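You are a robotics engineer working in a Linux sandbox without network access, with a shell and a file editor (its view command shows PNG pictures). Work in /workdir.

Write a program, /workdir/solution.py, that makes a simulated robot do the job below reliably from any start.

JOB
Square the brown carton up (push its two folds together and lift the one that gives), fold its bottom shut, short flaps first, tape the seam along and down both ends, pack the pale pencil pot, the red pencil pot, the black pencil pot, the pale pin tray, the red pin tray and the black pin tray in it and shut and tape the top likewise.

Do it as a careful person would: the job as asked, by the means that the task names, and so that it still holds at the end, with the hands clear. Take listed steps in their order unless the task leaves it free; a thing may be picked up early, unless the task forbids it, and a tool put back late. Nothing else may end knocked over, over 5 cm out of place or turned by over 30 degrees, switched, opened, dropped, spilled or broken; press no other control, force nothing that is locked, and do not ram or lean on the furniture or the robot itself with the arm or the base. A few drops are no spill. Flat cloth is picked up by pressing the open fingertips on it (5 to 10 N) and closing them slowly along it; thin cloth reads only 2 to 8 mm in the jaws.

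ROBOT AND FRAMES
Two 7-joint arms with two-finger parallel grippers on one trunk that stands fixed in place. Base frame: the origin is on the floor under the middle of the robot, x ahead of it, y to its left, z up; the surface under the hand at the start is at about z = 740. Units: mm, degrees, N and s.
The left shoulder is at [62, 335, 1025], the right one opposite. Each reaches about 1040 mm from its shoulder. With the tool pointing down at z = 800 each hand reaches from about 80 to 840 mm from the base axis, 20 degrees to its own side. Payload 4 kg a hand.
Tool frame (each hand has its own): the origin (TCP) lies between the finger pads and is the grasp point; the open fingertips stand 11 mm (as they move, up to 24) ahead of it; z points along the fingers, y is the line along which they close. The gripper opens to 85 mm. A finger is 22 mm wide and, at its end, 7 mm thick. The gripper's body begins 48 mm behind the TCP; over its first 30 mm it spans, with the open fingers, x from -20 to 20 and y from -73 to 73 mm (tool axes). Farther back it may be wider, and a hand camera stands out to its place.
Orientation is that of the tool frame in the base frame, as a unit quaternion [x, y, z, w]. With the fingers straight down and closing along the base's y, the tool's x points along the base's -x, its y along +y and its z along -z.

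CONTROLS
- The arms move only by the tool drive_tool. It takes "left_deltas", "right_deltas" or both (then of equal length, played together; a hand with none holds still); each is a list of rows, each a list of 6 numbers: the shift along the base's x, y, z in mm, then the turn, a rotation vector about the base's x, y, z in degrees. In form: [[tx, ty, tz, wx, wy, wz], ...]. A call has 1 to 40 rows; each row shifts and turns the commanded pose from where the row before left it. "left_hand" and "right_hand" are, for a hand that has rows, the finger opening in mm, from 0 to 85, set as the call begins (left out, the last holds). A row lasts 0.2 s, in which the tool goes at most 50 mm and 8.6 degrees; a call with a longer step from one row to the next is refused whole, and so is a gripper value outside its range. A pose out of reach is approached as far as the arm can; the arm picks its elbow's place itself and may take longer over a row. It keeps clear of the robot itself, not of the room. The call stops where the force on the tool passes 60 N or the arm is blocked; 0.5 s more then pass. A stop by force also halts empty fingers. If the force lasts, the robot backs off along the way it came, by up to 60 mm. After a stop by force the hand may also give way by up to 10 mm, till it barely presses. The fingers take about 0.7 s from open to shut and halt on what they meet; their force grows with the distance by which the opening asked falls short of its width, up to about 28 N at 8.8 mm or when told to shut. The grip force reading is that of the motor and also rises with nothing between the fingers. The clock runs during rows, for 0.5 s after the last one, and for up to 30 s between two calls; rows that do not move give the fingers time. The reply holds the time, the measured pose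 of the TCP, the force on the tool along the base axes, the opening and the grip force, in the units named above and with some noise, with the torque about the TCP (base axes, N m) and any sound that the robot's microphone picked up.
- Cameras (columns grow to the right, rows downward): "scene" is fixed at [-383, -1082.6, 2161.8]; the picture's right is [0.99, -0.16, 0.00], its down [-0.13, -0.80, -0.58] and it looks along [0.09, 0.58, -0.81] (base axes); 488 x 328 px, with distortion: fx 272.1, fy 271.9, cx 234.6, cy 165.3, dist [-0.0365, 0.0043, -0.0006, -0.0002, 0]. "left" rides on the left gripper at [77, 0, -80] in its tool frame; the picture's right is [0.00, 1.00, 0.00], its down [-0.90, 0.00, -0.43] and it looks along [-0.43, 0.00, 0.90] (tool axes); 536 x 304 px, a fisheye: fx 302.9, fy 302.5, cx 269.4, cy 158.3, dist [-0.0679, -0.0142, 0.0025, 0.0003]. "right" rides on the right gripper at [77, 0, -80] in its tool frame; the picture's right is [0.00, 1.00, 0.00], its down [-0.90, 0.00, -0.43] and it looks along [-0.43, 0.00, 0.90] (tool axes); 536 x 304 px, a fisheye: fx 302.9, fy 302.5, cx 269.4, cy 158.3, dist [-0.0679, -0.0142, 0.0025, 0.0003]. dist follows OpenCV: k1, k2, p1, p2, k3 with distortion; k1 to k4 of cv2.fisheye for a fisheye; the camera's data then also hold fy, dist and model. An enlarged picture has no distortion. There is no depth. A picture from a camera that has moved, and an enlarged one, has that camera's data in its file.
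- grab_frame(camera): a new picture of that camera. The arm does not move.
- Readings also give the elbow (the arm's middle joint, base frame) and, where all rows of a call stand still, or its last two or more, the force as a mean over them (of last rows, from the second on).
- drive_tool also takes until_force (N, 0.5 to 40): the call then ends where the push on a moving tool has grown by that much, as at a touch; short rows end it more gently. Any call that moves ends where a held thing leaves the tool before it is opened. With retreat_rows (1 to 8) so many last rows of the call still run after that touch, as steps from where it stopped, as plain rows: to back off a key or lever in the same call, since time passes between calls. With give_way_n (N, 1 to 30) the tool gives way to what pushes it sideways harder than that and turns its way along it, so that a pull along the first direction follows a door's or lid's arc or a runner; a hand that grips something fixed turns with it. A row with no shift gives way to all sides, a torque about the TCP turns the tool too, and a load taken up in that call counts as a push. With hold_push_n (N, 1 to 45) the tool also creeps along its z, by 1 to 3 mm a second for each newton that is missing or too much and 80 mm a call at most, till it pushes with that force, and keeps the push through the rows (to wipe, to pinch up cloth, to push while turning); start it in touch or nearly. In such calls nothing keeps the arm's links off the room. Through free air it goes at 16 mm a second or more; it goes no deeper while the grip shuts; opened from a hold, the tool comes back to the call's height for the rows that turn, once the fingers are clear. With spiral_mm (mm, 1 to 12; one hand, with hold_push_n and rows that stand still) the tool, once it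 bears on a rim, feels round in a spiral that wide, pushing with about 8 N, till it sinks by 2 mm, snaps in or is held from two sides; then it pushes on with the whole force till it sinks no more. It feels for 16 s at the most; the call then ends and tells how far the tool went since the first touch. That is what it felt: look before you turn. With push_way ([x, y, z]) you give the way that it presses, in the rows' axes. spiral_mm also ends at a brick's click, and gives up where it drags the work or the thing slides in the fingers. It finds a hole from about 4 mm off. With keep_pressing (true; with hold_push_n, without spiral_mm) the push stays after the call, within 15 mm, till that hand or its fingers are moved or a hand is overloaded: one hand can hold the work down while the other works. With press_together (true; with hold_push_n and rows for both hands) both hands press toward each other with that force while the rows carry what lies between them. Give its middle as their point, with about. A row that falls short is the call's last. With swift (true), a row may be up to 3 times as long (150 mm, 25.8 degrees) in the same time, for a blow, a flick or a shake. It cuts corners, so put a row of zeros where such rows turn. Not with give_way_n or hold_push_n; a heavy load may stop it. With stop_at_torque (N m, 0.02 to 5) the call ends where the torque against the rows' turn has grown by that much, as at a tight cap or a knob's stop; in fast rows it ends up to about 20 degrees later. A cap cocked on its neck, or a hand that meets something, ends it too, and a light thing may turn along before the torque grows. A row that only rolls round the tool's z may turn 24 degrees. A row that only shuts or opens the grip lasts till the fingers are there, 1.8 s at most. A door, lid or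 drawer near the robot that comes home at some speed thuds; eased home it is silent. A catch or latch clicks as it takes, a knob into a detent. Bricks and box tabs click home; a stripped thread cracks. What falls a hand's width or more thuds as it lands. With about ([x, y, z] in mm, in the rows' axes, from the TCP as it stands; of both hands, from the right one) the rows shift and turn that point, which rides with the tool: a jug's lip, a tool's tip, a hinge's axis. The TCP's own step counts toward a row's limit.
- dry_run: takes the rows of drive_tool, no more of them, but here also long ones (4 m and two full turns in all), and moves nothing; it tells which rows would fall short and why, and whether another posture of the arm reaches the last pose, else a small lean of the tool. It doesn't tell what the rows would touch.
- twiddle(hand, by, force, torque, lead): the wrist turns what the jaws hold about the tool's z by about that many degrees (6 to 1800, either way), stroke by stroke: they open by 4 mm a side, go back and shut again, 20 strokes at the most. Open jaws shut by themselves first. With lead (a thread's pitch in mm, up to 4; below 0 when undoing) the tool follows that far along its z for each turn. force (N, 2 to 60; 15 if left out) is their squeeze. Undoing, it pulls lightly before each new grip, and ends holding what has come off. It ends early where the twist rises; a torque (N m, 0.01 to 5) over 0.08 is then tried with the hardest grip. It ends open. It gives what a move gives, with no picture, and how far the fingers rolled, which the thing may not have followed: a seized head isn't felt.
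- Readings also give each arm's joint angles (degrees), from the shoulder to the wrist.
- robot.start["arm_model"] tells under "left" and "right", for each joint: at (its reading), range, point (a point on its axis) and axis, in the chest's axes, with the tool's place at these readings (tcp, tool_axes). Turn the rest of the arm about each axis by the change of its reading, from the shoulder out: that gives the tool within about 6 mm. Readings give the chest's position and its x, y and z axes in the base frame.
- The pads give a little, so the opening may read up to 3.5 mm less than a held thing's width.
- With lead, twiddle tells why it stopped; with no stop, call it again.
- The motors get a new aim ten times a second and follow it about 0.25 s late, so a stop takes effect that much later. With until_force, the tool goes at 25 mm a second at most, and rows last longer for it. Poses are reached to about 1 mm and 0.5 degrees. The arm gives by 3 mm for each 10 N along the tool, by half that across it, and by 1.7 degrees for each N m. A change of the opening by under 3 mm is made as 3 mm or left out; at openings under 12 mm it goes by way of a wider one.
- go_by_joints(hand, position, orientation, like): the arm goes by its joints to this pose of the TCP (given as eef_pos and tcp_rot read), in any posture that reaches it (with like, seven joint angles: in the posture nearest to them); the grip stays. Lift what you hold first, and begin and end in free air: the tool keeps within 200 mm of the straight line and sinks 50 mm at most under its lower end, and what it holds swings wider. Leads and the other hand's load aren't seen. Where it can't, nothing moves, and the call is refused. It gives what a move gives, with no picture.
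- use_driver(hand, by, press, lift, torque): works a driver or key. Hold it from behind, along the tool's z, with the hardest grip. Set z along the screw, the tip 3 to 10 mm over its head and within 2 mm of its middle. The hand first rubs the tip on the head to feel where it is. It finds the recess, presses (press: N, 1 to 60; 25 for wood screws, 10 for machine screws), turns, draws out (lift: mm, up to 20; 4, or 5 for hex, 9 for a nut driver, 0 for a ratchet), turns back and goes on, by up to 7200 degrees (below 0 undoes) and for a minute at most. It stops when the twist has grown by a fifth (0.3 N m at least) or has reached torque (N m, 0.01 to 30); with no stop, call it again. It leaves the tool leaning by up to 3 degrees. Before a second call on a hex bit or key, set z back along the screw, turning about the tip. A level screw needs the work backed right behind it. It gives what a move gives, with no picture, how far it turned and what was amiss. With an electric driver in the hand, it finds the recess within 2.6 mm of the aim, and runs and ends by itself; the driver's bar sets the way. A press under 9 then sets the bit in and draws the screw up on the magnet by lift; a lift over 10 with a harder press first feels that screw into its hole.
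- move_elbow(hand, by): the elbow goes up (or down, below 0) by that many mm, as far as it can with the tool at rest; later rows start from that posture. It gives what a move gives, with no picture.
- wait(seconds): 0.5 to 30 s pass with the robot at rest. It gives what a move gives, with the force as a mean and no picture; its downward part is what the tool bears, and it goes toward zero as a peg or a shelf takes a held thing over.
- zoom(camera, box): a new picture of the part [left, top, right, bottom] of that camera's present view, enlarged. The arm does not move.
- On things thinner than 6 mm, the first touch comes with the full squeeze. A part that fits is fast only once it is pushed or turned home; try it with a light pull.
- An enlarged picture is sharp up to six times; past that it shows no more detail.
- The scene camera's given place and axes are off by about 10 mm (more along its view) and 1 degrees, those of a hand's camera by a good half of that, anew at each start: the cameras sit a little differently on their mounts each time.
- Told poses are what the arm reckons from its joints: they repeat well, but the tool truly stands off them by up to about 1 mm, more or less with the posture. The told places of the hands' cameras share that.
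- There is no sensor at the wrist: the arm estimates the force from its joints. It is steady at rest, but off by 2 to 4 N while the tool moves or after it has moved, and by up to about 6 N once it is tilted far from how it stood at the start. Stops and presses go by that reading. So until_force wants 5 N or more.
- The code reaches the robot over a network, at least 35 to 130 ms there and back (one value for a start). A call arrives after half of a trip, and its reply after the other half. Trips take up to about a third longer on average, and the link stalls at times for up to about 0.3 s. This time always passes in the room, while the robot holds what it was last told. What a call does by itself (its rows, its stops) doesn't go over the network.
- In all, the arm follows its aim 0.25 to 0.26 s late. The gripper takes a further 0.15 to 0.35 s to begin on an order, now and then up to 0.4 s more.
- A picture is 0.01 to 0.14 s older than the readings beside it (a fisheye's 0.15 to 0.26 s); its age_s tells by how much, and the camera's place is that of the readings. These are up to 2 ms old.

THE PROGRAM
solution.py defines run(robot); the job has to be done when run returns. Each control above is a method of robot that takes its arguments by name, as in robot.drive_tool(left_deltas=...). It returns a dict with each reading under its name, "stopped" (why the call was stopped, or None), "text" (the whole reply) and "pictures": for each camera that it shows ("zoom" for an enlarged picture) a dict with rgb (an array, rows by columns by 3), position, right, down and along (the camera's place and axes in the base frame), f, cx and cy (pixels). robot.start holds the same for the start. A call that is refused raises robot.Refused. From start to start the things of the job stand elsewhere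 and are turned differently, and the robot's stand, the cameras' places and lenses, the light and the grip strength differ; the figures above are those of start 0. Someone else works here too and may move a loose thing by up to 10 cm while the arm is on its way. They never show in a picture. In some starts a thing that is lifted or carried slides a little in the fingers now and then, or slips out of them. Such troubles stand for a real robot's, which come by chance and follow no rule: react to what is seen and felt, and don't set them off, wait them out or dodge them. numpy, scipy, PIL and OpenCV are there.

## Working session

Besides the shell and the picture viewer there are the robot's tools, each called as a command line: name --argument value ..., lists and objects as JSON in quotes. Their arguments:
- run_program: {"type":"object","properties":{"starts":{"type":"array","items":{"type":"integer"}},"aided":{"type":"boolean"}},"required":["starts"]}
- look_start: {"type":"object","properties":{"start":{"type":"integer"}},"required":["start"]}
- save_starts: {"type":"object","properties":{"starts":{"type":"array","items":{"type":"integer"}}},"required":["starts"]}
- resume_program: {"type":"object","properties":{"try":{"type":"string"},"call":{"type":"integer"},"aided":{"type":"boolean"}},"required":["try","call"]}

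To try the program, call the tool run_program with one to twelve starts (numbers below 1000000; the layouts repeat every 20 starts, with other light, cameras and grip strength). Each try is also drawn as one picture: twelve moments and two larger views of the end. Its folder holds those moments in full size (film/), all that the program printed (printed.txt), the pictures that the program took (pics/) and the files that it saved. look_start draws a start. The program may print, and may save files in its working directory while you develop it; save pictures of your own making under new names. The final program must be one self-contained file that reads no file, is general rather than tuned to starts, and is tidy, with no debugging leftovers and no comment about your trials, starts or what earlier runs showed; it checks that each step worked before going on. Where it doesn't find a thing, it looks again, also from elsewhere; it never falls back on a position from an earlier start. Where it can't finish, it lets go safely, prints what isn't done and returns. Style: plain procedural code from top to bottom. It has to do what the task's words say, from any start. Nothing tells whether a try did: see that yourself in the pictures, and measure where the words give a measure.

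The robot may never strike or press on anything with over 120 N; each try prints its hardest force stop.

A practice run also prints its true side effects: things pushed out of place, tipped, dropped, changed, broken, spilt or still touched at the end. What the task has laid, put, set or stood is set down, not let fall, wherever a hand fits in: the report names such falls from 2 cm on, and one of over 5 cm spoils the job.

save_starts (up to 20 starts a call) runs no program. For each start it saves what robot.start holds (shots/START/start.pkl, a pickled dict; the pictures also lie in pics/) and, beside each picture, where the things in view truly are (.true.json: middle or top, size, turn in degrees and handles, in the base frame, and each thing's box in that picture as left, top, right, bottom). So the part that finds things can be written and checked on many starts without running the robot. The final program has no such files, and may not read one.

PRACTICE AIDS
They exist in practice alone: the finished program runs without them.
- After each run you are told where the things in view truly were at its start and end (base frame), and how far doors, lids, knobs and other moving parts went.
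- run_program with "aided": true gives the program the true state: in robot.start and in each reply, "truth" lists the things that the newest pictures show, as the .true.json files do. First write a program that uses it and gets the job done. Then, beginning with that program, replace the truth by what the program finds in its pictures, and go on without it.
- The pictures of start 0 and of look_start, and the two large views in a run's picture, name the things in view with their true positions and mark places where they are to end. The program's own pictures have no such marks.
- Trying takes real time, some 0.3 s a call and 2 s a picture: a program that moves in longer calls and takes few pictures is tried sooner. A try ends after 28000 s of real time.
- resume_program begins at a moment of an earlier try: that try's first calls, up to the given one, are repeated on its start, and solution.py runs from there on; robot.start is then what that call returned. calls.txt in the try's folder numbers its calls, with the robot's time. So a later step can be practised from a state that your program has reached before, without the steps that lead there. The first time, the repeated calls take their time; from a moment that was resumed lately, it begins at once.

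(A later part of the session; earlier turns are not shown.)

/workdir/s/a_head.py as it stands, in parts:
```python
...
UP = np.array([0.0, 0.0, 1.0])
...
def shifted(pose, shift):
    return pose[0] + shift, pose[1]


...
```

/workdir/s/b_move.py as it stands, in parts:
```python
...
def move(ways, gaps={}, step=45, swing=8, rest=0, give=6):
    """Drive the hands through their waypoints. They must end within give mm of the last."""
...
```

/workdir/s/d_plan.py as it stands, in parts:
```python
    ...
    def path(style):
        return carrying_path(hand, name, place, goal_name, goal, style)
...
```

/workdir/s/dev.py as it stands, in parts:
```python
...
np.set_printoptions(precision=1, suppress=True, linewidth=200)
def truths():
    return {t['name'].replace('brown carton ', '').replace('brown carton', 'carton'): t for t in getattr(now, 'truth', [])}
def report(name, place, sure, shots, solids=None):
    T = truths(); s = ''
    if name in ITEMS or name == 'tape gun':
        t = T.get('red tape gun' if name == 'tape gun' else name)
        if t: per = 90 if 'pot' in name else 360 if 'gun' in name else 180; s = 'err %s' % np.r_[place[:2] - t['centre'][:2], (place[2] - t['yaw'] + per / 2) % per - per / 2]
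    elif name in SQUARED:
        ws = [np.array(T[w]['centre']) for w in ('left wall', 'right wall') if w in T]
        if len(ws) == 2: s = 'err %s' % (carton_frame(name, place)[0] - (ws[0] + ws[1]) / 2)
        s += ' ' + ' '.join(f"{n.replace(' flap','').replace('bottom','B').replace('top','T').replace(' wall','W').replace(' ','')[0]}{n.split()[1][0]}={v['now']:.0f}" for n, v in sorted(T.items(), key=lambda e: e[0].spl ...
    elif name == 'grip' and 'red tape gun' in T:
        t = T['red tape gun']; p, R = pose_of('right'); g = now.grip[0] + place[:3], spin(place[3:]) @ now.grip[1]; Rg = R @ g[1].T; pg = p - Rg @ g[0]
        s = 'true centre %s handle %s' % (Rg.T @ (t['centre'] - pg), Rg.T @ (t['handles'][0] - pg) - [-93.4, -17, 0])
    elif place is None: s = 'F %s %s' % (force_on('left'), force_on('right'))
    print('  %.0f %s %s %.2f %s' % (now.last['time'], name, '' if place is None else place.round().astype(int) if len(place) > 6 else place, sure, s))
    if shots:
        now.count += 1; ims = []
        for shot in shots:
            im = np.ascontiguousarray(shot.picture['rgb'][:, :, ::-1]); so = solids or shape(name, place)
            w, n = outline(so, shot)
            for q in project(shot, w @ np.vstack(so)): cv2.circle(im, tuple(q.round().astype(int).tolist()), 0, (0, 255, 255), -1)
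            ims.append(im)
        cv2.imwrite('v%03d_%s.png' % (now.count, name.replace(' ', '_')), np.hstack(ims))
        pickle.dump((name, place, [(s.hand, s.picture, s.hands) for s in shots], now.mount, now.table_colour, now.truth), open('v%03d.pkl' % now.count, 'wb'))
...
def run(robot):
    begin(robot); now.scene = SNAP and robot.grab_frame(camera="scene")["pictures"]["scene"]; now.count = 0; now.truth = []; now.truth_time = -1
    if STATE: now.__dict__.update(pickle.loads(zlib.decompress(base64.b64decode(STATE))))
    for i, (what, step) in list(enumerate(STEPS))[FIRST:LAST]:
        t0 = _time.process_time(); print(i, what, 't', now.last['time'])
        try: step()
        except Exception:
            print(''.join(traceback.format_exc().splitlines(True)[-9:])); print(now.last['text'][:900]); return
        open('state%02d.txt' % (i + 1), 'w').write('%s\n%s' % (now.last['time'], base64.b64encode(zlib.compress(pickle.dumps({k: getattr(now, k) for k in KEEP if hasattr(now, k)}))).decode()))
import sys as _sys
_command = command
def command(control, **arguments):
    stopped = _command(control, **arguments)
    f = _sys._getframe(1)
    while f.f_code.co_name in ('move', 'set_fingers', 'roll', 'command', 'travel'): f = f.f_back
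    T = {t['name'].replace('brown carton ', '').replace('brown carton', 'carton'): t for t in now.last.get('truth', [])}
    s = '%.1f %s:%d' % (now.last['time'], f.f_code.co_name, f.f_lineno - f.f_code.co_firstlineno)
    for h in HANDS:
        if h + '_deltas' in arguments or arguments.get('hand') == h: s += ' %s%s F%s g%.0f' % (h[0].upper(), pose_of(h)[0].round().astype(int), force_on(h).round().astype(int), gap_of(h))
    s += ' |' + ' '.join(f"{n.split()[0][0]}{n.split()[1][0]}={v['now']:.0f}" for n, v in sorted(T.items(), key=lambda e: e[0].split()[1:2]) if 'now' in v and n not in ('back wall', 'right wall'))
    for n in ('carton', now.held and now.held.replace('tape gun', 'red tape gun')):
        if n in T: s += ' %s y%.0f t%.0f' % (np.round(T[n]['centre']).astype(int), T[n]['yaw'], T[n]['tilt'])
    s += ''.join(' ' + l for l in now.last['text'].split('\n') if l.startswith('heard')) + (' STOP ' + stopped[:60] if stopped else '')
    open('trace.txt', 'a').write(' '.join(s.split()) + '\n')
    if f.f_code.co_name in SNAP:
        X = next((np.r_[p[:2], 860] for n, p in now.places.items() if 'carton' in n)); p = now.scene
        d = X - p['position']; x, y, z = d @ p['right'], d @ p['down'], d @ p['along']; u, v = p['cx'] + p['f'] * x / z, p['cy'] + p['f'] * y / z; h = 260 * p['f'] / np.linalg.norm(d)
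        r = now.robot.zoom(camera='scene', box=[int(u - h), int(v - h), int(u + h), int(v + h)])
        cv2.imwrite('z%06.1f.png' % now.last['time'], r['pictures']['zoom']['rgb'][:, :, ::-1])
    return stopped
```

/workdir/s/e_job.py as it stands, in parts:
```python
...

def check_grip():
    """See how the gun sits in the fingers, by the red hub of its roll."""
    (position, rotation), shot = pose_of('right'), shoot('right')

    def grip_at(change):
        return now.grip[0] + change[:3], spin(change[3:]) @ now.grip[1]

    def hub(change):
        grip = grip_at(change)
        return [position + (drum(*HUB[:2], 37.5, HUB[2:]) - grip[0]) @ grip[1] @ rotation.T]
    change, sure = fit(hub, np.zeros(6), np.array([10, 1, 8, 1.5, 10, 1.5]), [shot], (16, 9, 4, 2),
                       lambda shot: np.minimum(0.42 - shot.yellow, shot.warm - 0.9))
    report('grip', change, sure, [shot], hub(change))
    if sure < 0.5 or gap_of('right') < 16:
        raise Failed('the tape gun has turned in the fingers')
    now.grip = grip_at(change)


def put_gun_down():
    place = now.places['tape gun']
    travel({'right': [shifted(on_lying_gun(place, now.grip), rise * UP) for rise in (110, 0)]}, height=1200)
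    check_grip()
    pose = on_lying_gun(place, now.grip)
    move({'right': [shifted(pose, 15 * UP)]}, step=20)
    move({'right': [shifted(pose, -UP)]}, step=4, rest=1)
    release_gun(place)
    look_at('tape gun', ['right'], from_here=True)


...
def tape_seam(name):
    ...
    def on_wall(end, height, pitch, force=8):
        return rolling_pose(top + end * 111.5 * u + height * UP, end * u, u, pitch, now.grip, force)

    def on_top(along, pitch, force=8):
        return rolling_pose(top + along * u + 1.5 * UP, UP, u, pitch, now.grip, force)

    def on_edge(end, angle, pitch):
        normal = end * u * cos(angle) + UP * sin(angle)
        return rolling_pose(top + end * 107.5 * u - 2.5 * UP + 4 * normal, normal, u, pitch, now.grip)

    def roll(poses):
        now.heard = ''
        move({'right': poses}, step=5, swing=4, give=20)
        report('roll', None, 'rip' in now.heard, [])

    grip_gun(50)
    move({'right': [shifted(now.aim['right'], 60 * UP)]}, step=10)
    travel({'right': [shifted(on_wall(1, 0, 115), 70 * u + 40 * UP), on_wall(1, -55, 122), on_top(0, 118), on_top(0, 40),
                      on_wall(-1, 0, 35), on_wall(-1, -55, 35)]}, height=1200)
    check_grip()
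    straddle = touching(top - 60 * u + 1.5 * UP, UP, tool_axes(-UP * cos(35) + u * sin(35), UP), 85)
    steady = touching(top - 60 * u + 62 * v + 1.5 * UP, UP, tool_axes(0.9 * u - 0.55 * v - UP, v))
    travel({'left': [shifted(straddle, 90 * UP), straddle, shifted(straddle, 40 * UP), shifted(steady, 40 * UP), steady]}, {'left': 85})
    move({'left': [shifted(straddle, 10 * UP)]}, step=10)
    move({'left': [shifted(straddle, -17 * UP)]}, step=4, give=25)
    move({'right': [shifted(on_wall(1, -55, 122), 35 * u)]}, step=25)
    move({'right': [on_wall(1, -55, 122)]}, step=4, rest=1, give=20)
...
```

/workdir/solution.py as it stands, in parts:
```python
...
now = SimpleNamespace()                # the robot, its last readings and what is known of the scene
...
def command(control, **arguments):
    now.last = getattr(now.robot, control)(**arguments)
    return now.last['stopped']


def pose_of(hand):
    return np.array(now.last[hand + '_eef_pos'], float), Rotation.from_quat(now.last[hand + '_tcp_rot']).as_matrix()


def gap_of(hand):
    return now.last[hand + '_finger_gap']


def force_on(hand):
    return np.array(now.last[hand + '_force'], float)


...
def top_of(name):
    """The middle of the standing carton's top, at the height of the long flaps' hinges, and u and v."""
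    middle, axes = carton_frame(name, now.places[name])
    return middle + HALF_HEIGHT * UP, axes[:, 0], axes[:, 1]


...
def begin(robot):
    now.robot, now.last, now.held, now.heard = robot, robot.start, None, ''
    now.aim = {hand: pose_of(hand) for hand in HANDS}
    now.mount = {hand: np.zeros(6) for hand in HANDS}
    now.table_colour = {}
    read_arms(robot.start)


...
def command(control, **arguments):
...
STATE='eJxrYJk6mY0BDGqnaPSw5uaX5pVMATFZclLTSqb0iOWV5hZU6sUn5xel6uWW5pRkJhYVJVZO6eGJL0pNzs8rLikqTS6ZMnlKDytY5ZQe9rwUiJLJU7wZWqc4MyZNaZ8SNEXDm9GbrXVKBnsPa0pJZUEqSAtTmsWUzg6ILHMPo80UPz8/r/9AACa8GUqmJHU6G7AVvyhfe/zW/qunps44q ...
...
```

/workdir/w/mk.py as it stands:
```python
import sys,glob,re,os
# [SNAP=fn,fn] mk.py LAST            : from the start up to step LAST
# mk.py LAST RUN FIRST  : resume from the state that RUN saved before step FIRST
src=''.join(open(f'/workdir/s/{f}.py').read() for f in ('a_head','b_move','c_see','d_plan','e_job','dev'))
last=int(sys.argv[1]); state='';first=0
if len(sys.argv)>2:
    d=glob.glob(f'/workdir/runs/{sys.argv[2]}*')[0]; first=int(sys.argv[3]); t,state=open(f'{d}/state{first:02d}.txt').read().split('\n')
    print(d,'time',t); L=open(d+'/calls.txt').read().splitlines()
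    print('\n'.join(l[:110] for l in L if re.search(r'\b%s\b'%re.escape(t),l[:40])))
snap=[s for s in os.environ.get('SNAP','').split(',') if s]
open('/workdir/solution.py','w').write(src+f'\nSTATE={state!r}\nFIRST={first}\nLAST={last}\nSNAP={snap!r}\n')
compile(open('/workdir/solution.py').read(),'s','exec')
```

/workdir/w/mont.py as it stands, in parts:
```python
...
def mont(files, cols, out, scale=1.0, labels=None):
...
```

```bash
cd /workdir; python3 w/mk.py 6 045 5 >/dev/null; cat >> solution.py <<'E'
def run(robot):
    begin(robot); now.count = 0; now.truth = []; now.truth_time = -1
    now.__dict__.update(pickle.loads(zlib.decompress(base64.b64decode(STATE))))
    now.held = 'tape gun'
    print('\n'.join(l for l in robot.start['text'].split('\n') if not l.startswith(('left', 'chest'))))
    for i in range(2):
        r = robot.grab_frame(camera='right'); cv2.imwrite('z%06.1f.png' % now.last['time'], r['pictures']['right']['rgb'][:, :, ::-1])
        command('wait', seconds=1.5); print(now.last['time'], gap_of('right'), now.last['right_grasp_force'], force_on('right'), now.last['right_wrist_torque'], [(t['centre'], t['tilt']) for t in r['truth'] if 'gun' in t['name']])
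E
```

```text
(no output)
```

resume_program --try "045_start3" --call 105 --aided true

```text
start 3: the program ran to its end; ended at 254 s after 4 calls; force stops 0; side effects: carton back bottom is still touched; carton front bottom is still touched; tape gun is still touched; picture: runs/049_start3/film.png
truly, at the start (base frame, mm): brown carton middle [373.0, -155.0, 742.0], turned -90.0 degrees; pale pencil pot middle [572.0, 179.0, 775.0], turned -32.0 degrees; brown carton inside top [331.0, -155.0, 823.0], turned -90.0 degrees; red pencil pot middle [383.0, 103.0, 775.0], turned -168.0 degrees; black pencil pot middle [235.0, 185.0, 775.0], turned 3.0 degrees; pale pin tray middle [545.0, -47.0, 757.0], turned -80.0 degrees; red pin tray middle [345.0, 256.0, 757.0], turned 152.0 degrees; black pin tray middle [581.0, 64.0, 757.0], turned 144.0 degrees; leaflet middle [707.0, -235.0, 873.0], turned -90.0 degrees; brown carton front top flap middle [462.0, -155.0, 742.0], turned to 0.0 degrees (shut 90.0, open 0.0); brown carton left top flap middle [458.0, -125.0, 748.0], turned to 0.0 degrees (shut 90.0, open 0.0); brown carton back top flap middle [462.0, -315.0, 751.0], turned to 0.0 degrees (shut 90.0, open 0.0); brown carton left wall middle [373.0, -125.0, 748.0], turned to 2.0 degrees (shut 90.0, open 0.0); brown carton back wall middle [373.0, -315.0, 751.0], turned to 178.0 degrees (shut 90.0, open 0.0); brown carton left bottom flap middle [288.0, -125.0, 748.0], turned to 0.0 degrees (shut 90.0, open 0.0); brown carton front bottom flap middle [284.0, -155.0, 742.0], turned to 0.0 degrees (shut 90.0, open 0.0)
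truly, at the end (base frame, mm): brown carton middle [335.0, -324.0, 869.0], turned -84.0 degrees; pale pencil pot middle [572.0, 179.0, 775.0], turned -32.0 degrees; brown carton inside top [416.0, -315.0, 911.0], turned -84.0 degrees; red pencil pot middle [383.0, 103.0, 775.0], turned -168.0 degrees; black pencil pot middle [235.0, 185.0, 775.0], turned 3.0 degrees; pale pin tray middle [545.0, -47.0, 757.0], turned -80.0 degrees; red pin tray middle [345.0, 256.0, 757.0], turned 152.0 degrees; black pin tray middle [581.0, 64.0, 757.0], turned 144.0 degrees; brown carton left bottom flap middle [407.0, -248.0, 913.0], turned to 90.0 degrees (shut 90.0, open 0.0); brown carton front bottom flap middle [375.0, -320.0, 917.0], turned to 90.3 degrees (shut 90.0, open 0.0); red tape gun middle [438.0, -584.0, 960.0], turned 96.0 degrees; brown carton left wall middle [404.0, -207.0, 869.0], turned to 87.7 degrees (shut 90.0, open 0.0); brown carton back bottom flap middle [457.0, -317.0, 917.0], turned to 90.3 degrees (shut 90.0, open 0.0); brown carton back wall middle [498.0, -313.0, 869.0], turned to 92.3 degrees (shut 90.0, open 0.0); brown carton right bottom flap middle [425.0, -389.0, 913.0], turned to 90.0 degrees (shut 90.0, open 0.0); brown carton left top flap middle [404.0, -207.0, 784.0], turned to 0.0 degrees (shut 90.0, open 0.0)
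truly, parts that move: brown carton front top flap turns from 90 (shut) to 0 (open) degrees: 0 at the start, 0 to 0 on the way, 0 at the end; brown carton left top flap turns from 90 (shut) to 0 (open) degrees: 0 at the start, 0 to 0 on the way, 0 at the end; brown carton back top flap turns from 90 (shut) to 0 (open) degrees: 0 at the start, 0 to 0 on the way, 0 at the end; brown carton left wall turns from 90 (shut) to 0 (open) degrees: 2 at the start, 2 to 87.9 on the way, 87.7 at the end; brown carton back wall turns from 90 (shut) to 0 (open) degrees: 178 at the start, 92.1 to 178 on the way, 92.3 at the end; brown carton left bottom flap turns from 90 (shut) to 0 (open) degrees: 0 at the start, 0 to 90 on the way, 90 at the end; brown carton front bottom flap turns from 90 (shut) to 0 (open) degrees: 0 at the start, 0 to 90.3 on the way, 90.3 at the end; brown carton back bottom flap turns from 90 (shut) to 0 (open) degrees: 44 at the start, 44 to 90.3 on the way, 90.3 at the end
time: 248.9
right_eef_pos: [436.6, -597.3, 1011.0]
right_tcp_rot: [0.055, 0.906, 0.275, 0.317]
right_force: [0.8, -1.4, -7.9]
right_wrist_torque: [0.34, -0.31, 0.32]
right_finger_gap: 22.4
right_grasp_force: 19.9
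right_joint angles: [-73.1, 28.8, -11.4, 97.5, 134.1, -72.2, 77.6]
right_elbow: [113.0, -524.9, 1394.1]
right joints allow a turn about the tool's z of: [260.0, -130.0]
251.2 22.4 19.7 [ 0.6 -1.6 -7. ] [0.32, -0.28, 0.26] [([438.0, -585.0, 960.0], 89)]
253.4 22.4 19.9 [ 0.6 -1.6 -6.9] [0.34, -0.27, 0.29] [([438.0, -584.0, 960.0], 89)]
```

```bash
cd /workdir; python3 w/mk.py 6 045 5 >/dev/null; cat >> solution.py <<'E'
def run(robot):
    begin(robot); now.count = 0; now.truth = []; now.truth_time = -1
    now.__dict__.update(pickle.loads(zlib.decompress(base64.b64decode(STATE))))
    top, u, v = top_of('inverted carton')
    def rep():
        r = robot.grab_frame(camera='right'); cv2.imwrite('z%06.1f.png' % now.last['time'], r['pictures']['right']['rgb'][:, :, ::-1])
        print(now.last['time'], pose_of('right')[0], gap_of('right'), now.last['right_grasp_force'], force_on('right'), now.last['right_wrist_torque'], [(t['centre'], t['tilt']) for t in r['truth'] if 'gun' in t['name']], now.last['stopped'], [l for l in now.last['text'].split('\n') if 'heard' in l])
    for n in (3, 2, 1, 1, 1, 1, 1, 1):
        command('drive_tool', right_deltas=[[*(-35 / 9 * u), 0, 0, 0]] * n); rep()
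E
```

```text
(no output)
```

resume_program --try "045_start3" --call 105 --aided true

```text
start 3: the program ran to its end; ended at 257 s after 16 calls; force stops 0; side effects: carton back bottom is still touched; carton front bottom is still touched; tape gun is still touched; picture: runs/050_start3/film.png
truly, at the start (base frame, mm): brown carton middle [373.0, -155.0, 742.0], turned -90.0 degrees; pale pencil pot middle [572.0, 179.0, 775.0], turned -32.0 degrees; brown carton inside top [331.0, -155.0, 823.0], turned -90.0 degrees; red pencil pot middle [383.0, 103.0, 775.0], turned -168.0 degrees; black pencil pot middle [235.0, 185.0, 775.0], turned 3.0 degrees; pale pin tray middle [545.0, -47.0, 757.0], turned -80.0 degrees; red pin tray middle [345.0, 256.0, 757.0], turned 152.0 degrees; black pin tray middle [581.0, 64.0, 757.0], turned 144.0 degrees; leaflet middle [707.0, -235.0, 873.0], turned -90.0 degrees; brown carton front top flap middle [462.0, -155.0, 742.0], turned to 0.0 degrees (shut 90.0, open 0.0); brown carton left top flap middle [458.0, -125.0, 748.0], turned to 0.0 degrees (shut 90.0, open 0.0); brown carton back top flap middle [462.0, -315.0, 751.0], turned to 0.0 degrees (shut 90.0, open 0.0); brown carton left wall middle [373.0, -125.0, 748.0], turned to 2.0 degrees (shut 90.0, open 0.0); brown carton back wall middle [373.0, -315.0, 751.0], turned to 178.0 degrees (shut 90.0, open 0.0); brown carton left bottom flap middle [288.0, -125.0, 748.0], turned to 0.0 degrees (shut 90.0, open 0.0); brown carton front bottom flap middle [284.0, -155.0, 742.0], turned to 0.0 degrees (shut 90.0, open 0.0)
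truly, at the end (base frame, mm): brown carton middle [335.0, -324.0, 869.0], turned -84.0 degrees; pale pencil pot middle [572.0, 179.0, 775.0], turned -32.0 degrees; brown carton inside top [416.0, -315.0, 911.0], turned -84.0 degrees; red pencil pot middle [383.0, 103.0, 775.0], turned -168.0 degrees; black pencil pot middle [235.0, 185.0, 775.0], turned 3.0 degrees; pale pin tray middle [545.0, -47.0, 757.0], turned -80.0 degrees; red pin tray middle [345.0, 256.0, 757.0], turned 152.0 degrees; black pin tray middle [581.0, 64.0, 757.0], turned 144.0 degrees; brown carton left bottom flap middle [407.0, -248.0, 913.0], turned to 90.0 degrees (shut 90.0, open 0.0); brown carton front bottom flap middle [375.0, -320.0, 917.0], turned to 90.3 degrees (shut 90.0, open 0.0); red tape gun middle [434.0, -554.0, 960.0], turned 98.0 degrees; brown carton left wall middle [404.0, -207.0, 869.0], turned to 87.7 degrees (shut 90.0, open 0.0); brown carton back bottom flap middle [457.0, -317.0, 917.0], turned to 90.3 degrees (shut 90.0, open 0.0); brown carton back wall middle [498.0, -313.0, 869.0], turned to 92.3 degrees (shut 90.0, open 0.0); brown carton right bottom flap middle [425.0, -389.0, 913.0], turned to 90.0 degrees (shut 90.0, open 0.0); brown carton left top flap middle [404.0, -207.0, 784.0], turned to 0.0 degrees (shut 90.0, open 0.0)
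truly, parts that move: brown carton front top flap turns from 90 (shut) to 0 (open) degrees: 0 at the start, 0 to 0.5 on the way, 0.5 at the end; brown carton left top flap turns from 90 (shut) to 0 (open) degrees: 0 at the start, 0 to 0 on the way, 0 at the end; brown carton back top flap turns from 90 (shut) to 0 (open) degrees: 0 at the start, 0 to 0 on the way, 0 at the end; brown carton left wall turns from 90 (shut) to 0 (open) degrees: 2 at the start, 2 to 87.7 on the way, 87.7 at the end; brown carton back wall turns from 90 (shut) to 0 (open) degrees: 178 at the start, 92.3 to 178 on the way, 92.3 at the end; brown carton left bottom flap turns from 90 (shut) to 0 (open) degrees: 0 at the start, 0 to 90 on the way, 90 at the end; brown carton front bottom flap turns from 90 (shut) to 0 (open) degrees: 0 at the start, 0 to 90.3 on the way, 90.3 at the end; brown carton back bottom flap turns from 90 (shut) to 0 (open) degrees: 90.3 at the start, 90.3 to 90.3 on the way, 90.3 at the end
250.2 [ 435.6 -585.9 1011. ] 22.4 19.7 [ 1.  -1.2 -8.3] [0.35, -0.38, 0.2] [([437.0, -573.0, 959.0], 89)] None []
251.3 [ 435.5 -577.4 1011.7] 22.4 20.3 [ 0.8 -2.1 -8.9] [0.54, -0.51, 0.15] [([436.0, -565.0, 960.0], 89)] None []
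252.3 [ 434.1 -574.2 1011.1] 22.4 19.7 [ 1.2 -2.8 -7.3] [0.33, -0.34, 0.09] [([435.0, -562.0, 959.0], 89)] None []
253.2 [ 433.6 -572.5 1011.4] 22.4 20.0 [ 1.5 -5.1 -6.4] [-0.05, -0.28, 0.01] [([435.0, -560.0, 960.0], 89)] None []
254.2 [ 433.3 -570.6 1011.6] 22.4 19.6 [ 1.3 -7.2 -8.4] [-0.2, -0.59, -0.22] [([435.0, -559.0, 960.0], 90)] None []
255.1 [ 432.8 -568.3 1011.5] 22.4 19.7 [ 2.3 -9.  -7.9] [-0.54, -0.59, -0.22] [([434.0, -558.0, 959.0], 90)] None []
256.1 [ 432.6 -565.9 1011.9] 22.4 19.5 [  2.8 -10.6  -4.9] [-0.86, -0.36, -0.16] [([434.0, -556.0, 960.0], 90)] None []
257.0 [ 432.3 -562.3 1012.3] 24.0 19.2 [  2.6 -11.5  -7.8] [-0.67, -0.66, -0.12] [([434.0, -554.0, 960.0], 90)] None []
```

```bash
cd /workdir; python3 - <<'E'
p='s/e_job.py'; s=open(p).read()
s=s.replace("""    check_grip()
    roll([on_top(0, 40), on_top(-105, 38)])
    roll([on_edge(-1, angle, 36) for angle in range(90, -1, -15)] + [on_wall(-1, -4, 35), on_wall(-1, -55, 35)])
""","""    command('move_elbow', hand='right', by=200)
    check_grip()
    roll([on_top(0, 40), on_top(-105, 34)])
    command('move_elbow', hand='right', by=200)
    roll([on_edge(-1, angle, 26 + angle / 12) for angle in range(90, -1, -15)])
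    roll([on_wall(-1, -4, 26), on_wall(-1, -55, 26)])
""").replace("on_wall(-1, 0, 35), on_wall(-1, -55, 35)]}","on_wall(-1, 0, 26), on_wall(-1, -55, 26)]}")
s=s.replace("""    put_gun_down()
    now.places[name][4:8] = 90""","""    move({'right': [shifted(now.aim['right'], 110 * UP), shifted(on_top(0, 60), 90 * UP)]})
    put_gun_down()
    now.places[name][4:8] = 90""")
open(p,'w').write(s)
p='s/dev.py'; s=open(p).read()
s=s.replace("force_on(h).round().astype(int), gap_of(h))","force_on(h).round().astype(int), gap_of(h)) + (' J%s E%s' % (np.round(now.last[h + '_joint angles']).astype(int), np.round(now.last[h + '_elbow']).astype(int)) if JOINTS else '')")
s=s.replace("import sys as _sys","import sys as _sys\nJOINTS = True")
open(p,'w').write(s)
E
cat > w/tr.sh <<'E'
#!/bin/bash
# tr.sh from to [j|f|jf]
f=$(ls -d /workdir/runs/* | tail -1); [ -n "$RUN" ] && f=$(ls -d /workdir/runs/$RUN*)
awk -v a=${1:-0} -v b=${2:-99999} '$1>=a && $1<=b' $f/trace.txt | { [[ $3 == *j* ]] && cat || sed 's/ J\[[^]]*\] E\[[^]]*\]//g'; } | { [[ $3 == *f* ]] && cat || sed -E 's/[a-z][bt]=[-0-9]+ ?//g'; } | sed 's/\[ /[/g' | cut -c1-260
E
SNAP=carry,spread_long_flaps,pack python3 w/mk.py 10 045 5
```

```text
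/workdir/runs/045_start3 time 206.9
81 206.9 s drive_tool
```

resume_program --try "045_start3" --call 81 --aided true

```text
start 3: the program ran to its end; ended at 247 s after 21 calls; force stops 0; side effects: carton back bottom is still touched; carton front bottom is still touched; tape gun is still touched; picture: runs/051_start3/film.png
truly, at the start (base frame, mm): brown carton middle [373.0, -155.0, 742.0], turned -90.0 degrees; pale pencil pot middle [572.0, 179.0, 775.0], turned -32.0 degrees; brown carton inside top [331.0, -155.0, 823.0], turned -90.0 degrees; red pencil pot middle [383.0, 103.0, 775.0], turned -168.0 degrees; black pencil pot middle [235.0, 185.0, 775.0], turned 3.0 degrees; pale pin tray middle [545.0, -47.0, 757.0], turned -80.0 degrees; red pin tray middle [345.0, 256.0, 757.0], turned 152.0 degrees; black pin tray middle [581.0, 64.0, 757.0], turned 144.0 degrees; leaflet middle [707.0, -235.0, 873.0], turned -90.0 degrees; brown carton front top flap middle [462.0, -155.0, 742.0], turned to 0.0 degrees (shut 90.0, open 0.0); brown carton left top flap middle [458.0, -125.0, 748.0], turned to 0.0 degrees (shut 90.0, open 0.0); brown carton back top flap middle [462.0, -315.0, 751.0], turned to 0.0 degrees (shut 90.0, open 0.0); brown carton left wall middle [373.0, -125.0, 748.0], turned to 2.0 degrees (shut 90.0, open 0.0); brown carton back wall middle [373.0, -315.0, 751.0], turned to 178.0 degrees (shut 90.0, open 0.0); brown carton left bottom flap middle [288.0, -125.0, 748.0], turned to 0.0 degrees (shut 90.0, open 0.0); brown carton front bottom flap middle [284.0, -155.0, 742.0], turned to 0.0 degrees (shut 90.0, open 0.0)
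truly, at the end (base frame, mm): brown carton middle [334.0, -324.0, 869.0], turned -84.0 degrees; pale pencil pot middle [572.0, 179.0, 775.0], turned -32.0 degrees; brown carton inside top [415.0, -316.0, 911.0], turned -84.0 degrees; red pencil pot middle [383.0, 103.0, 775.0], turned -168.0 degrees; black pencil pot middle [235.0, 185.0, 775.0], turned 3.0 degrees; pale pin tray middle [545.0, -47.0, 757.0], turned -80.0 degrees; red pin tray middle [345.0, 256.0, 757.0], turned 152.0 degrees; black pin tray middle [581.0, 64.0, 757.0], turned 144.0 degrees; brown carton left bottom flap middle [407.0, -248.0, 914.0], turned to 89.2 degrees (shut 90.0, open 0.0); red tape gun middle [446.0, -603.0, 1064.0], turned 98.0 degrees; brown carton front bottom flap middle [371.0, -320.0, 932.0], turned to 68.2 degrees (shut 90.0, open 0.0); brown carton back bottom flap middle [460.0, -317.0, 933.0], turned to 66.5 degrees (shut 90.0, open 0.0); brown carton left wall middle [404.0, -207.0, 869.0], turned to 87.8 degrees (shut 90.0, open 0.0); brown carton back wall middle [497.0, -313.0, 869.0], turned to 92.2 degrees (shut 90.0, open 0.0); brown carton right bottom flap middle [424.0, -389.0, 914.0], turned to 89.1 degrees (shut 90.0, open 0.0); brown carton left top flap middle [404.0, -207.0, 784.0], turned to 0.0 degrees (shut 90.0, open 0.0)
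truly, parts that move: brown carton front top flap turns from 90 (shut) to 0 (open) degrees: 0 at the start, 0 to 2.9 on the way, 2.9 at the end; brown carton left top flap turns from 90 (shut) to 0 (open) degrees: 0 at the start, 0 to 0 on the way, 0 at the end; brown carton back top flap turns from 90 (shut) to 0 (open) degrees: 0 at the start, -0.5 to 5.1 on the way, -0.5 at the end; brown carton left wall turns from 90 (shut) to 0 (open) degrees: 2 at the start, 2 to 90.7 on the way, 87.8 at the end; brown carton back wall turns from 90 (shut) to 0 (open) degrees: 178 at the start, 89.4 to 178 on the way, 92.2 at the end; brown carton left bottom flap turns from 90 (shut) to 0 (open) degrees: 0 at the start, 0 to 89.7 on the way, 89.2 at the end; brown carton front bottom flap turns from 90 (shut) to 0 (open) degrees: 0 at the start, -1.2 to 89.3 on the way, 68.2 at the end; brown carton back bottom flap turns from 90 (shut) to 0 (open) degrees: 0 at the start, -6.4 to 89.8 on the way, 66.5 at the end
5 tape its bottom t 206.9
  223 tape gun [ 392.7 -608.5   10.8] 0.91 err [ 0.7 -0.5  0.8]
  239 grip [-3.2 -0.1  7.9  0.3  1.  -0.3] 1.00 true centre [-4.  -0.7  7.1] handle [-4.3 -0.6  7.1]
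  File "solution.py", line 1207, in <lambda>
    ('tape its bottom', lambda: tape_seam('inverted carton')),
                                ~~~~~~~~~^^^^^^^^^^^^^^^^^^^
  File "solution.py", line 1138, in tape_seam
    move({'left': [shifted(straddle, 10 * UP)]}, step=10)
    ~~~~^^^^^^^^^^^^^^^^^^^^^^^^^^^^^^^^^^^^^^^^^^^^^^^^^
  File "solution.py", line 251, in move
    raise Failed(f'the {hand} hand did not get where it should')
<run_path>.Failed: the left hand did not get where it should

time: 246.5
left_eef_pos: [410.3, -253.7, 949.9]
left_tcp_rot: [0.708, -0.638, 0.226, 0.201]
left_force: [-2.1, -1.6, 5.0]
left_wrist_torque: [-0.03, -0.37, 0.28]
left_finger_gap: 86.0
left_grasp_force: 0.5
left_joint angles: [22.6, 48.4, -53.9, 82.1, 37.4, 34.5, 4.7]
left_elbow: [351.0, 217.1, 1307.9]
right_eef_pos: [444.7, -608.4, 1116.1]
right_tcp_rot: [0.027, 0.921, 0.218, 0.323]
right_force: [1.5, -2.8, -8.1]
right_wrist_torque: [0.59, -0.17, 0.26]
right_finger_gap: 22.4
right_grasp_force: 19.6
right_joint angles: [-71.6, 20.2, -11.3, 86.5, 137.3, -80.2, 67.6]
right_elbow: [100.0, -469.0, 1419.9]
left joints allow a turn about the tool's z of: [190.0, -250.0]
chest position: [-0.1, 0.1, 1024.8]
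chest axes: [[1.0, 0.0, 0.0], [0.0, 1.0, 0.0], [0.0, 0.0, 1.0]]
```

```bash
cd /workdir; w/tr.sh 235 320 j
```

```text
239.3 tape_seam:21 R[446 -608 1116] F[1 -2 -7] g22 J[-72 20 -11 86 137 -80 67] E[101 -471 1419] |lw=88 [334 -324 869] y-84 t90 [447 -602 1065] y98 t89
240.4 tape_seam:26 L[333 -190 1105] F[-1 0 -1] g85 J[60 19 -21 86 41 54 -113] E[134 216 1423] |lw=88 [334 -324 869] y-84 t90 [446 -603 1064] y98 t89
244.1 tape_seam:26 L[410 -253 1024] F[0 0 0] g85 J[22 45 -59 75 34 46 7] E[337 229 1325] |lw=88 [334 -324 869] y-84 t90 [446 -603 1064] y98 t89
246.5 tape_seam:27 L[410 -254 950] F[-2 -2 5] g86 J[23 48 -54 82 37 34 5] E[351 217 1308] |lw=88 [334 -324 869] y-84 t90 [446 -603 1065] y98 t89
```

```bash
cd /workdir; python3 - <<'E'
p='s/e_job.py'; s=open(p).read()
s=s.replace("""    move({'left': [shifted(straddle, 10 * UP)]}, step=10)
    move({'left': [shifted(straddle, -17 * UP)]}, step=4, give=25)
""","""    move({'left': [shifted(straddle, -17 * UP)]}, step=7, give=25)
""")
open(p,'w').write(s)
E
SNAP=carry,spread_long_flaps,pack python3 w/mk.py 10 045 5
```

```text
/workdir/runs/045_start3 time 206.9
81 206.9 s drive_tool
```

resume_program --try "045_start3" --call 81 --aided true

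```text
start 3: the program ran to its end; ended at 231 s after 9 calls; force stops 0; side effects: none; picture: runs/052_start3/film.png
truly, at the start (base frame, mm): brown carton middle [373.0, -155.0, 742.0], turned -90.0 degrees; pale pencil pot middle [572.0, 179.0, 775.0], turned -32.0 degrees; brown carton inside top [331.0, -155.0, 823.0], turned -90.0 degrees; red pencil pot middle [383.0, 103.0, 775.0], turned -168.0 degrees; black pencil pot middle [235.0, 185.0, 775.0], turned 3.0 degrees; pale pin tray middle [545.0, -47.0, 757.0], turned -80.0 degrees; red pin tray middle [345.0, 256.0, 757.0], turned 152.0 degrees; black pin tray middle [581.0, 64.0, 757.0], turned 144.0 degrees; leaflet middle [707.0, -235.0, 873.0], turned -90.0 degrees; brown carton front top flap middle [462.0, -155.0, 742.0], turned to 0.0 degrees (shut 90.0, open 0.0); brown carton left top flap middle [458.0, -125.0, 748.0], turned to 0.0 degrees (shut 90.0, open 0.0); brown carton back top flap middle [462.0, -315.0, 751.0], turned to 0.0 degrees (shut 90.0, open 0.0); brown carton left wall middle [373.0, -125.0, 748.0], turned to 2.0 degrees (shut 90.0, open 0.0); brown carton back wall middle [373.0, -315.0, 751.0], turned to 178.0 degrees (shut 90.0, open 0.0); brown carton left bottom flap middle [288.0, -125.0, 748.0], turned to 0.0 degrees (shut 90.0, open 0.0); brown carton front bottom flap middle [284.0, -155.0, 742.0], turned to 0.0 degrees (shut 90.0, open 0.0)
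truly, at the end (base frame, mm): brown carton middle [334.0, -324.0, 869.0], turned -84.0 degrees; pale pencil pot middle [572.0, 179.0, 775.0], turned -32.0 degrees; brown carton inside top [415.0, -316.0, 911.0], turned -84.0 degrees; red pencil pot middle [383.0, 103.0, 775.0], turned -168.0 degrees; black pencil pot middle [235.0, 185.0, 775.0], turned 3.0 degrees; pale pin tray middle [545.0, -47.0, 757.0], turned -80.0 degrees; red pin tray middle [345.0, 256.0, 757.0], turned 152.0 degrees; black pin tray middle [581.0, 64.0, 757.0], turned 144.0 degrees; brown carton front bottom flap middle [366.0, -321.0, 942.0], turned to 51.5 degrees (shut 90.0, open 0.0); brown carton left bottom flap middle [407.0, -248.0, 914.0], turned to 88.7 degrees (shut 90.0, open 0.0); brown carton back bottom flap middle [469.0, -316.0, 946.0], turned to 44.0 degrees (shut 90.0, open 0.0); brown carton left wall middle [404.0, -207.0, 869.0], turned to 87.9 degrees (shut 90.0, open 0.0); brown carton right bottom flap middle [424.0, -389.0, 914.0], turned to 88.5 degrees (shut 90.0, open 0.0); brown carton right wall middle [427.0, -430.0, 869.0], turned to 87.9 degrees (shut 90.0, open 0.0); brown carton back wall middle [497.0, -313.0, 869.0], turned to 92.1 degrees (shut 90.0, open 0.0); brown carton left top flap middle [404.0, -207.0, 784.0], turned to 0.0 degrees (shut 90.0, open 0.0)
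truly, parts that move: brown carton front top flap turns from 90 (shut) to 0 (open) degrees: 0 at the start, 0 to 0 on the way, 0 at the end; brown carton left top flap turns from 90 (shut) to 0 (open) degrees: 0 at the start, 0 to 0 on the way, 0 at the end; brown carton back top flap turns from 90 (shut) to 0 (open) degrees: 0 at the start, 0 to 0 on the way, 0 at the end; brown carton left wall turns from 90 (shut) to 0 (open) degrees: 2 at the start, 2 to 87.9 on the way, 87.9 at the end; brown carton back wall turns from 90 (shut) to 0 (open) degrees: 178 at the start, 92.1 to 178 on the way, 92.1 at the end; brown carton left bottom flap turns from 90 (shut) to 0 (open) degrees: 0 at the start, 0 to 88.7 on the way, 88.7 at the end; brown carton front bottom flap turns from 90 (shut) to 0 (open) degrees: 0 at the start, 0 to 51.5 on the way, 51.5 at the end; brown carton right bottom flap turns from 90 (shut) to 0 (open) degrees: 88.5 at the start, 88.5 to 88.5 on the way, 88.5 at the end
5 tape its bottom t 206.9
  221 tape gun [ 392.7 -608.5   10.9] 0.92 err [ 0.7 -0.5  0.9]
    ~~~~~~^^^^^^^^^^^^^^^^^^^^^^^^^^^^^^^^^^^^^^^^^^^^^^^^^^^^^^^^^^^^^^^^^^^^^^^^^^^^^^^^^^^^^^^^^^^^^^^^^^^^^^^^^^^^^^^
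                      on_wall(-1, 0, 26), on_wall(-1, -55, 26)]}, height=1200)
                      ^^^^^^^^^^^^^^^^^^^^^^^^^^^^^^^^^^^^^^^^^^^^^^^^^^^^^^^^
  File "solution.py", line 281, in travel
    move({hand: [raised(now.aim[hand], height)] for hand in paths}, give=60)
    ~~~~^^^^^^^^^^^^^^^^^^^^^^^^^^^^^^^^^^^^^^^^^^^^^^^^^^^^^^^^^^^^^^^^^^^^
  File "solution.py", line 243, in move
    raise Failed(stopped)
<run_path>.Failed: stopped in row 7 (right hand): the held thing left the tool; the commanded pose is now the measured one

time: 230.6
left_eef_pos: [333.0, -189.9, 1104.9]
left_tcp_rot: [0.936, 0.141, 0.242, 0.214]
left_force: [-1.9, -1.3, -2.3]
left_wrist_torque: [-0.17, -0.4, 0.15]
left_finger_gap: 85.1
left_grasp_force: 0.2
left_joint angles: [59.5, 19.2, -21.2, 85.6, 41.0, 54.6, -113.0]
left_elbow: [134.0, 216.1, 1422.9]
right_eef_pos: [346.6, -633.3, 1089.6]
right_tcp_rot: [0.904, 0.084, 0.417, -0.037]
right_force: [0.3, -1.6, -3.8]
right_wrist_torque: [0.13, -0.6, 0.06]
right_finger_gap: 0.0
right_grasp_force: 16.4
right_joint angles: [-74.3, 9.9, 7.9, 108.3, 126.4, -74.5, -65.7]
right_elbow: [74.9, -402.1, 1439.2]
right joints allow a turn about the tool's z of: [110.0, -240.0]
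chest position: [-0.1, 0.2, 1024.8]
chest axes: [[1.0, 0.0, 0.0], [0.0, 1.0, -0.0001], [0.0, 0.0001, 1.0]]
heard: thud
stopped in row 7 (right hand): the held thing left the tool; the commanded pose is now the measured one
```

```bash
cd /workdir; w/tr.sh 245 320 j | sed 's/|lw=.. .[-0-9 ]*. y-8. t90//'
```

```text
(no output)
```

```bash
cd /workdir; w/tr.sh 215 | sed 's/|lw=.. .[-0-9 ]*. y-8. t90//'; python3 - <<'E'
import cv2,glob,sys
sys.path.insert(0,'/workdir/w'); from mont import mont
fs=sorted(glob.glob('/workdir/runs/052_start3/film/*.png'))[-2:]+sorted(glob.glob('/workdir/runs/047_start3/film/*.png'))[-1:]
mont([cv2.resize(cv2.imread(f)[140:480,320:660],(460,460)) for f in fs],3,'/workdir/w/m.png',1,[f.split('/')[-1] for f in fs])
E
```

```text
219.1 change_posture:3 R[285 -646 1090] F[1 0 -1] g85 
221.3 come_near:4 R[285 -645 852] F[2 -1 -3] g45 
224.0 grip_gun:7 R[347 -634 772] F[2 -1 -1] g45 
226.6 grip_gun:8 R[347 -634 771] F[2 -2 -2] g22 
228.6 tape_seam:20 R[347 -634 831] F[1 -2 -8] g22  [392 -607 829] y11 t1
230.6 tape_seam:21 R[347 -633 1090] F[0 -2 -4] g0  heard: thud STOP stopped in row 7 (right hand): the held thing left the tool;
```

View /workdir/w/m.png

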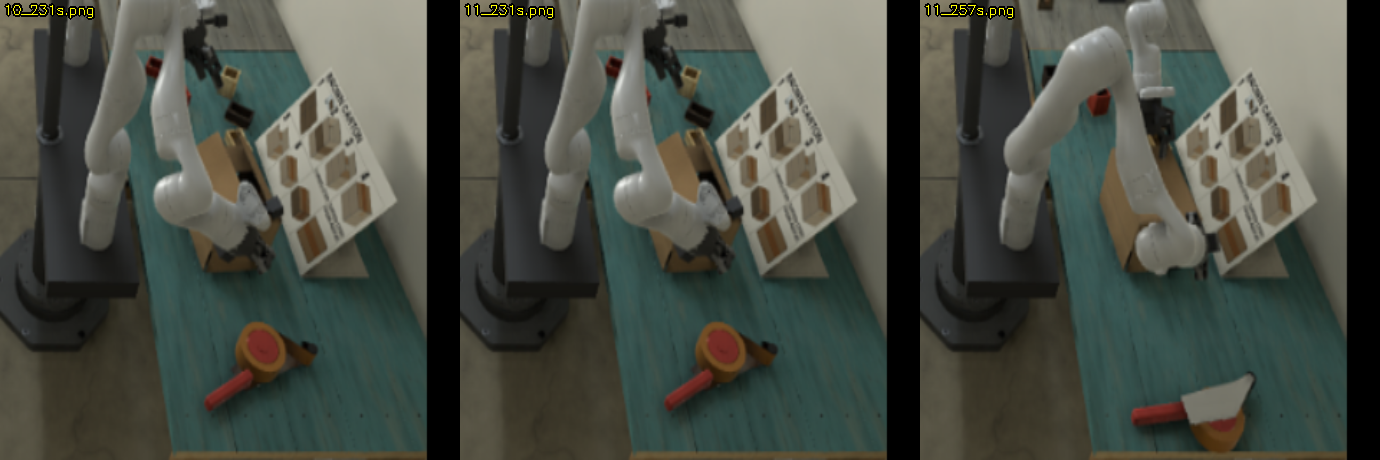

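```bash
cd /workdir; python3 - <<'E'
p='s/dev.py'; s=open(p).read()
s=s.replace("print(''.join(traceback.format_exc().splitlines(True)[-9:])); print(now.last['text'][:900]); return",
"tb = traceback.extract_tb(_sys.exc_info()[2]); print(' > '.join('%s:%d' % (f.name, f.lineno) for f in tb[1:]), repr(_sys.exc_info()[1]), [l for l in now.last['text'].split('\\n') if 'reach' in l or 'heard' in l]); return")
s=s.replace("    print('  %.0f %s %s %.2f %s' % (now.last['time'], name,","    log('  %.0f %s %s %.2f %s' % (now.last['time'], name,")
s=s.replace("print(i, what, 't', now.last['time'])","log('%d %s t %.1f' % (i, what, now.last['time']))")
s=s.replace("def truths():","def log(s): open('log.txt', 'a').write(s + '\\n')\ndef truths():")
open(p,'w').write(s)
E
python3 w/mk.py 18
```

```text
(no output)
```

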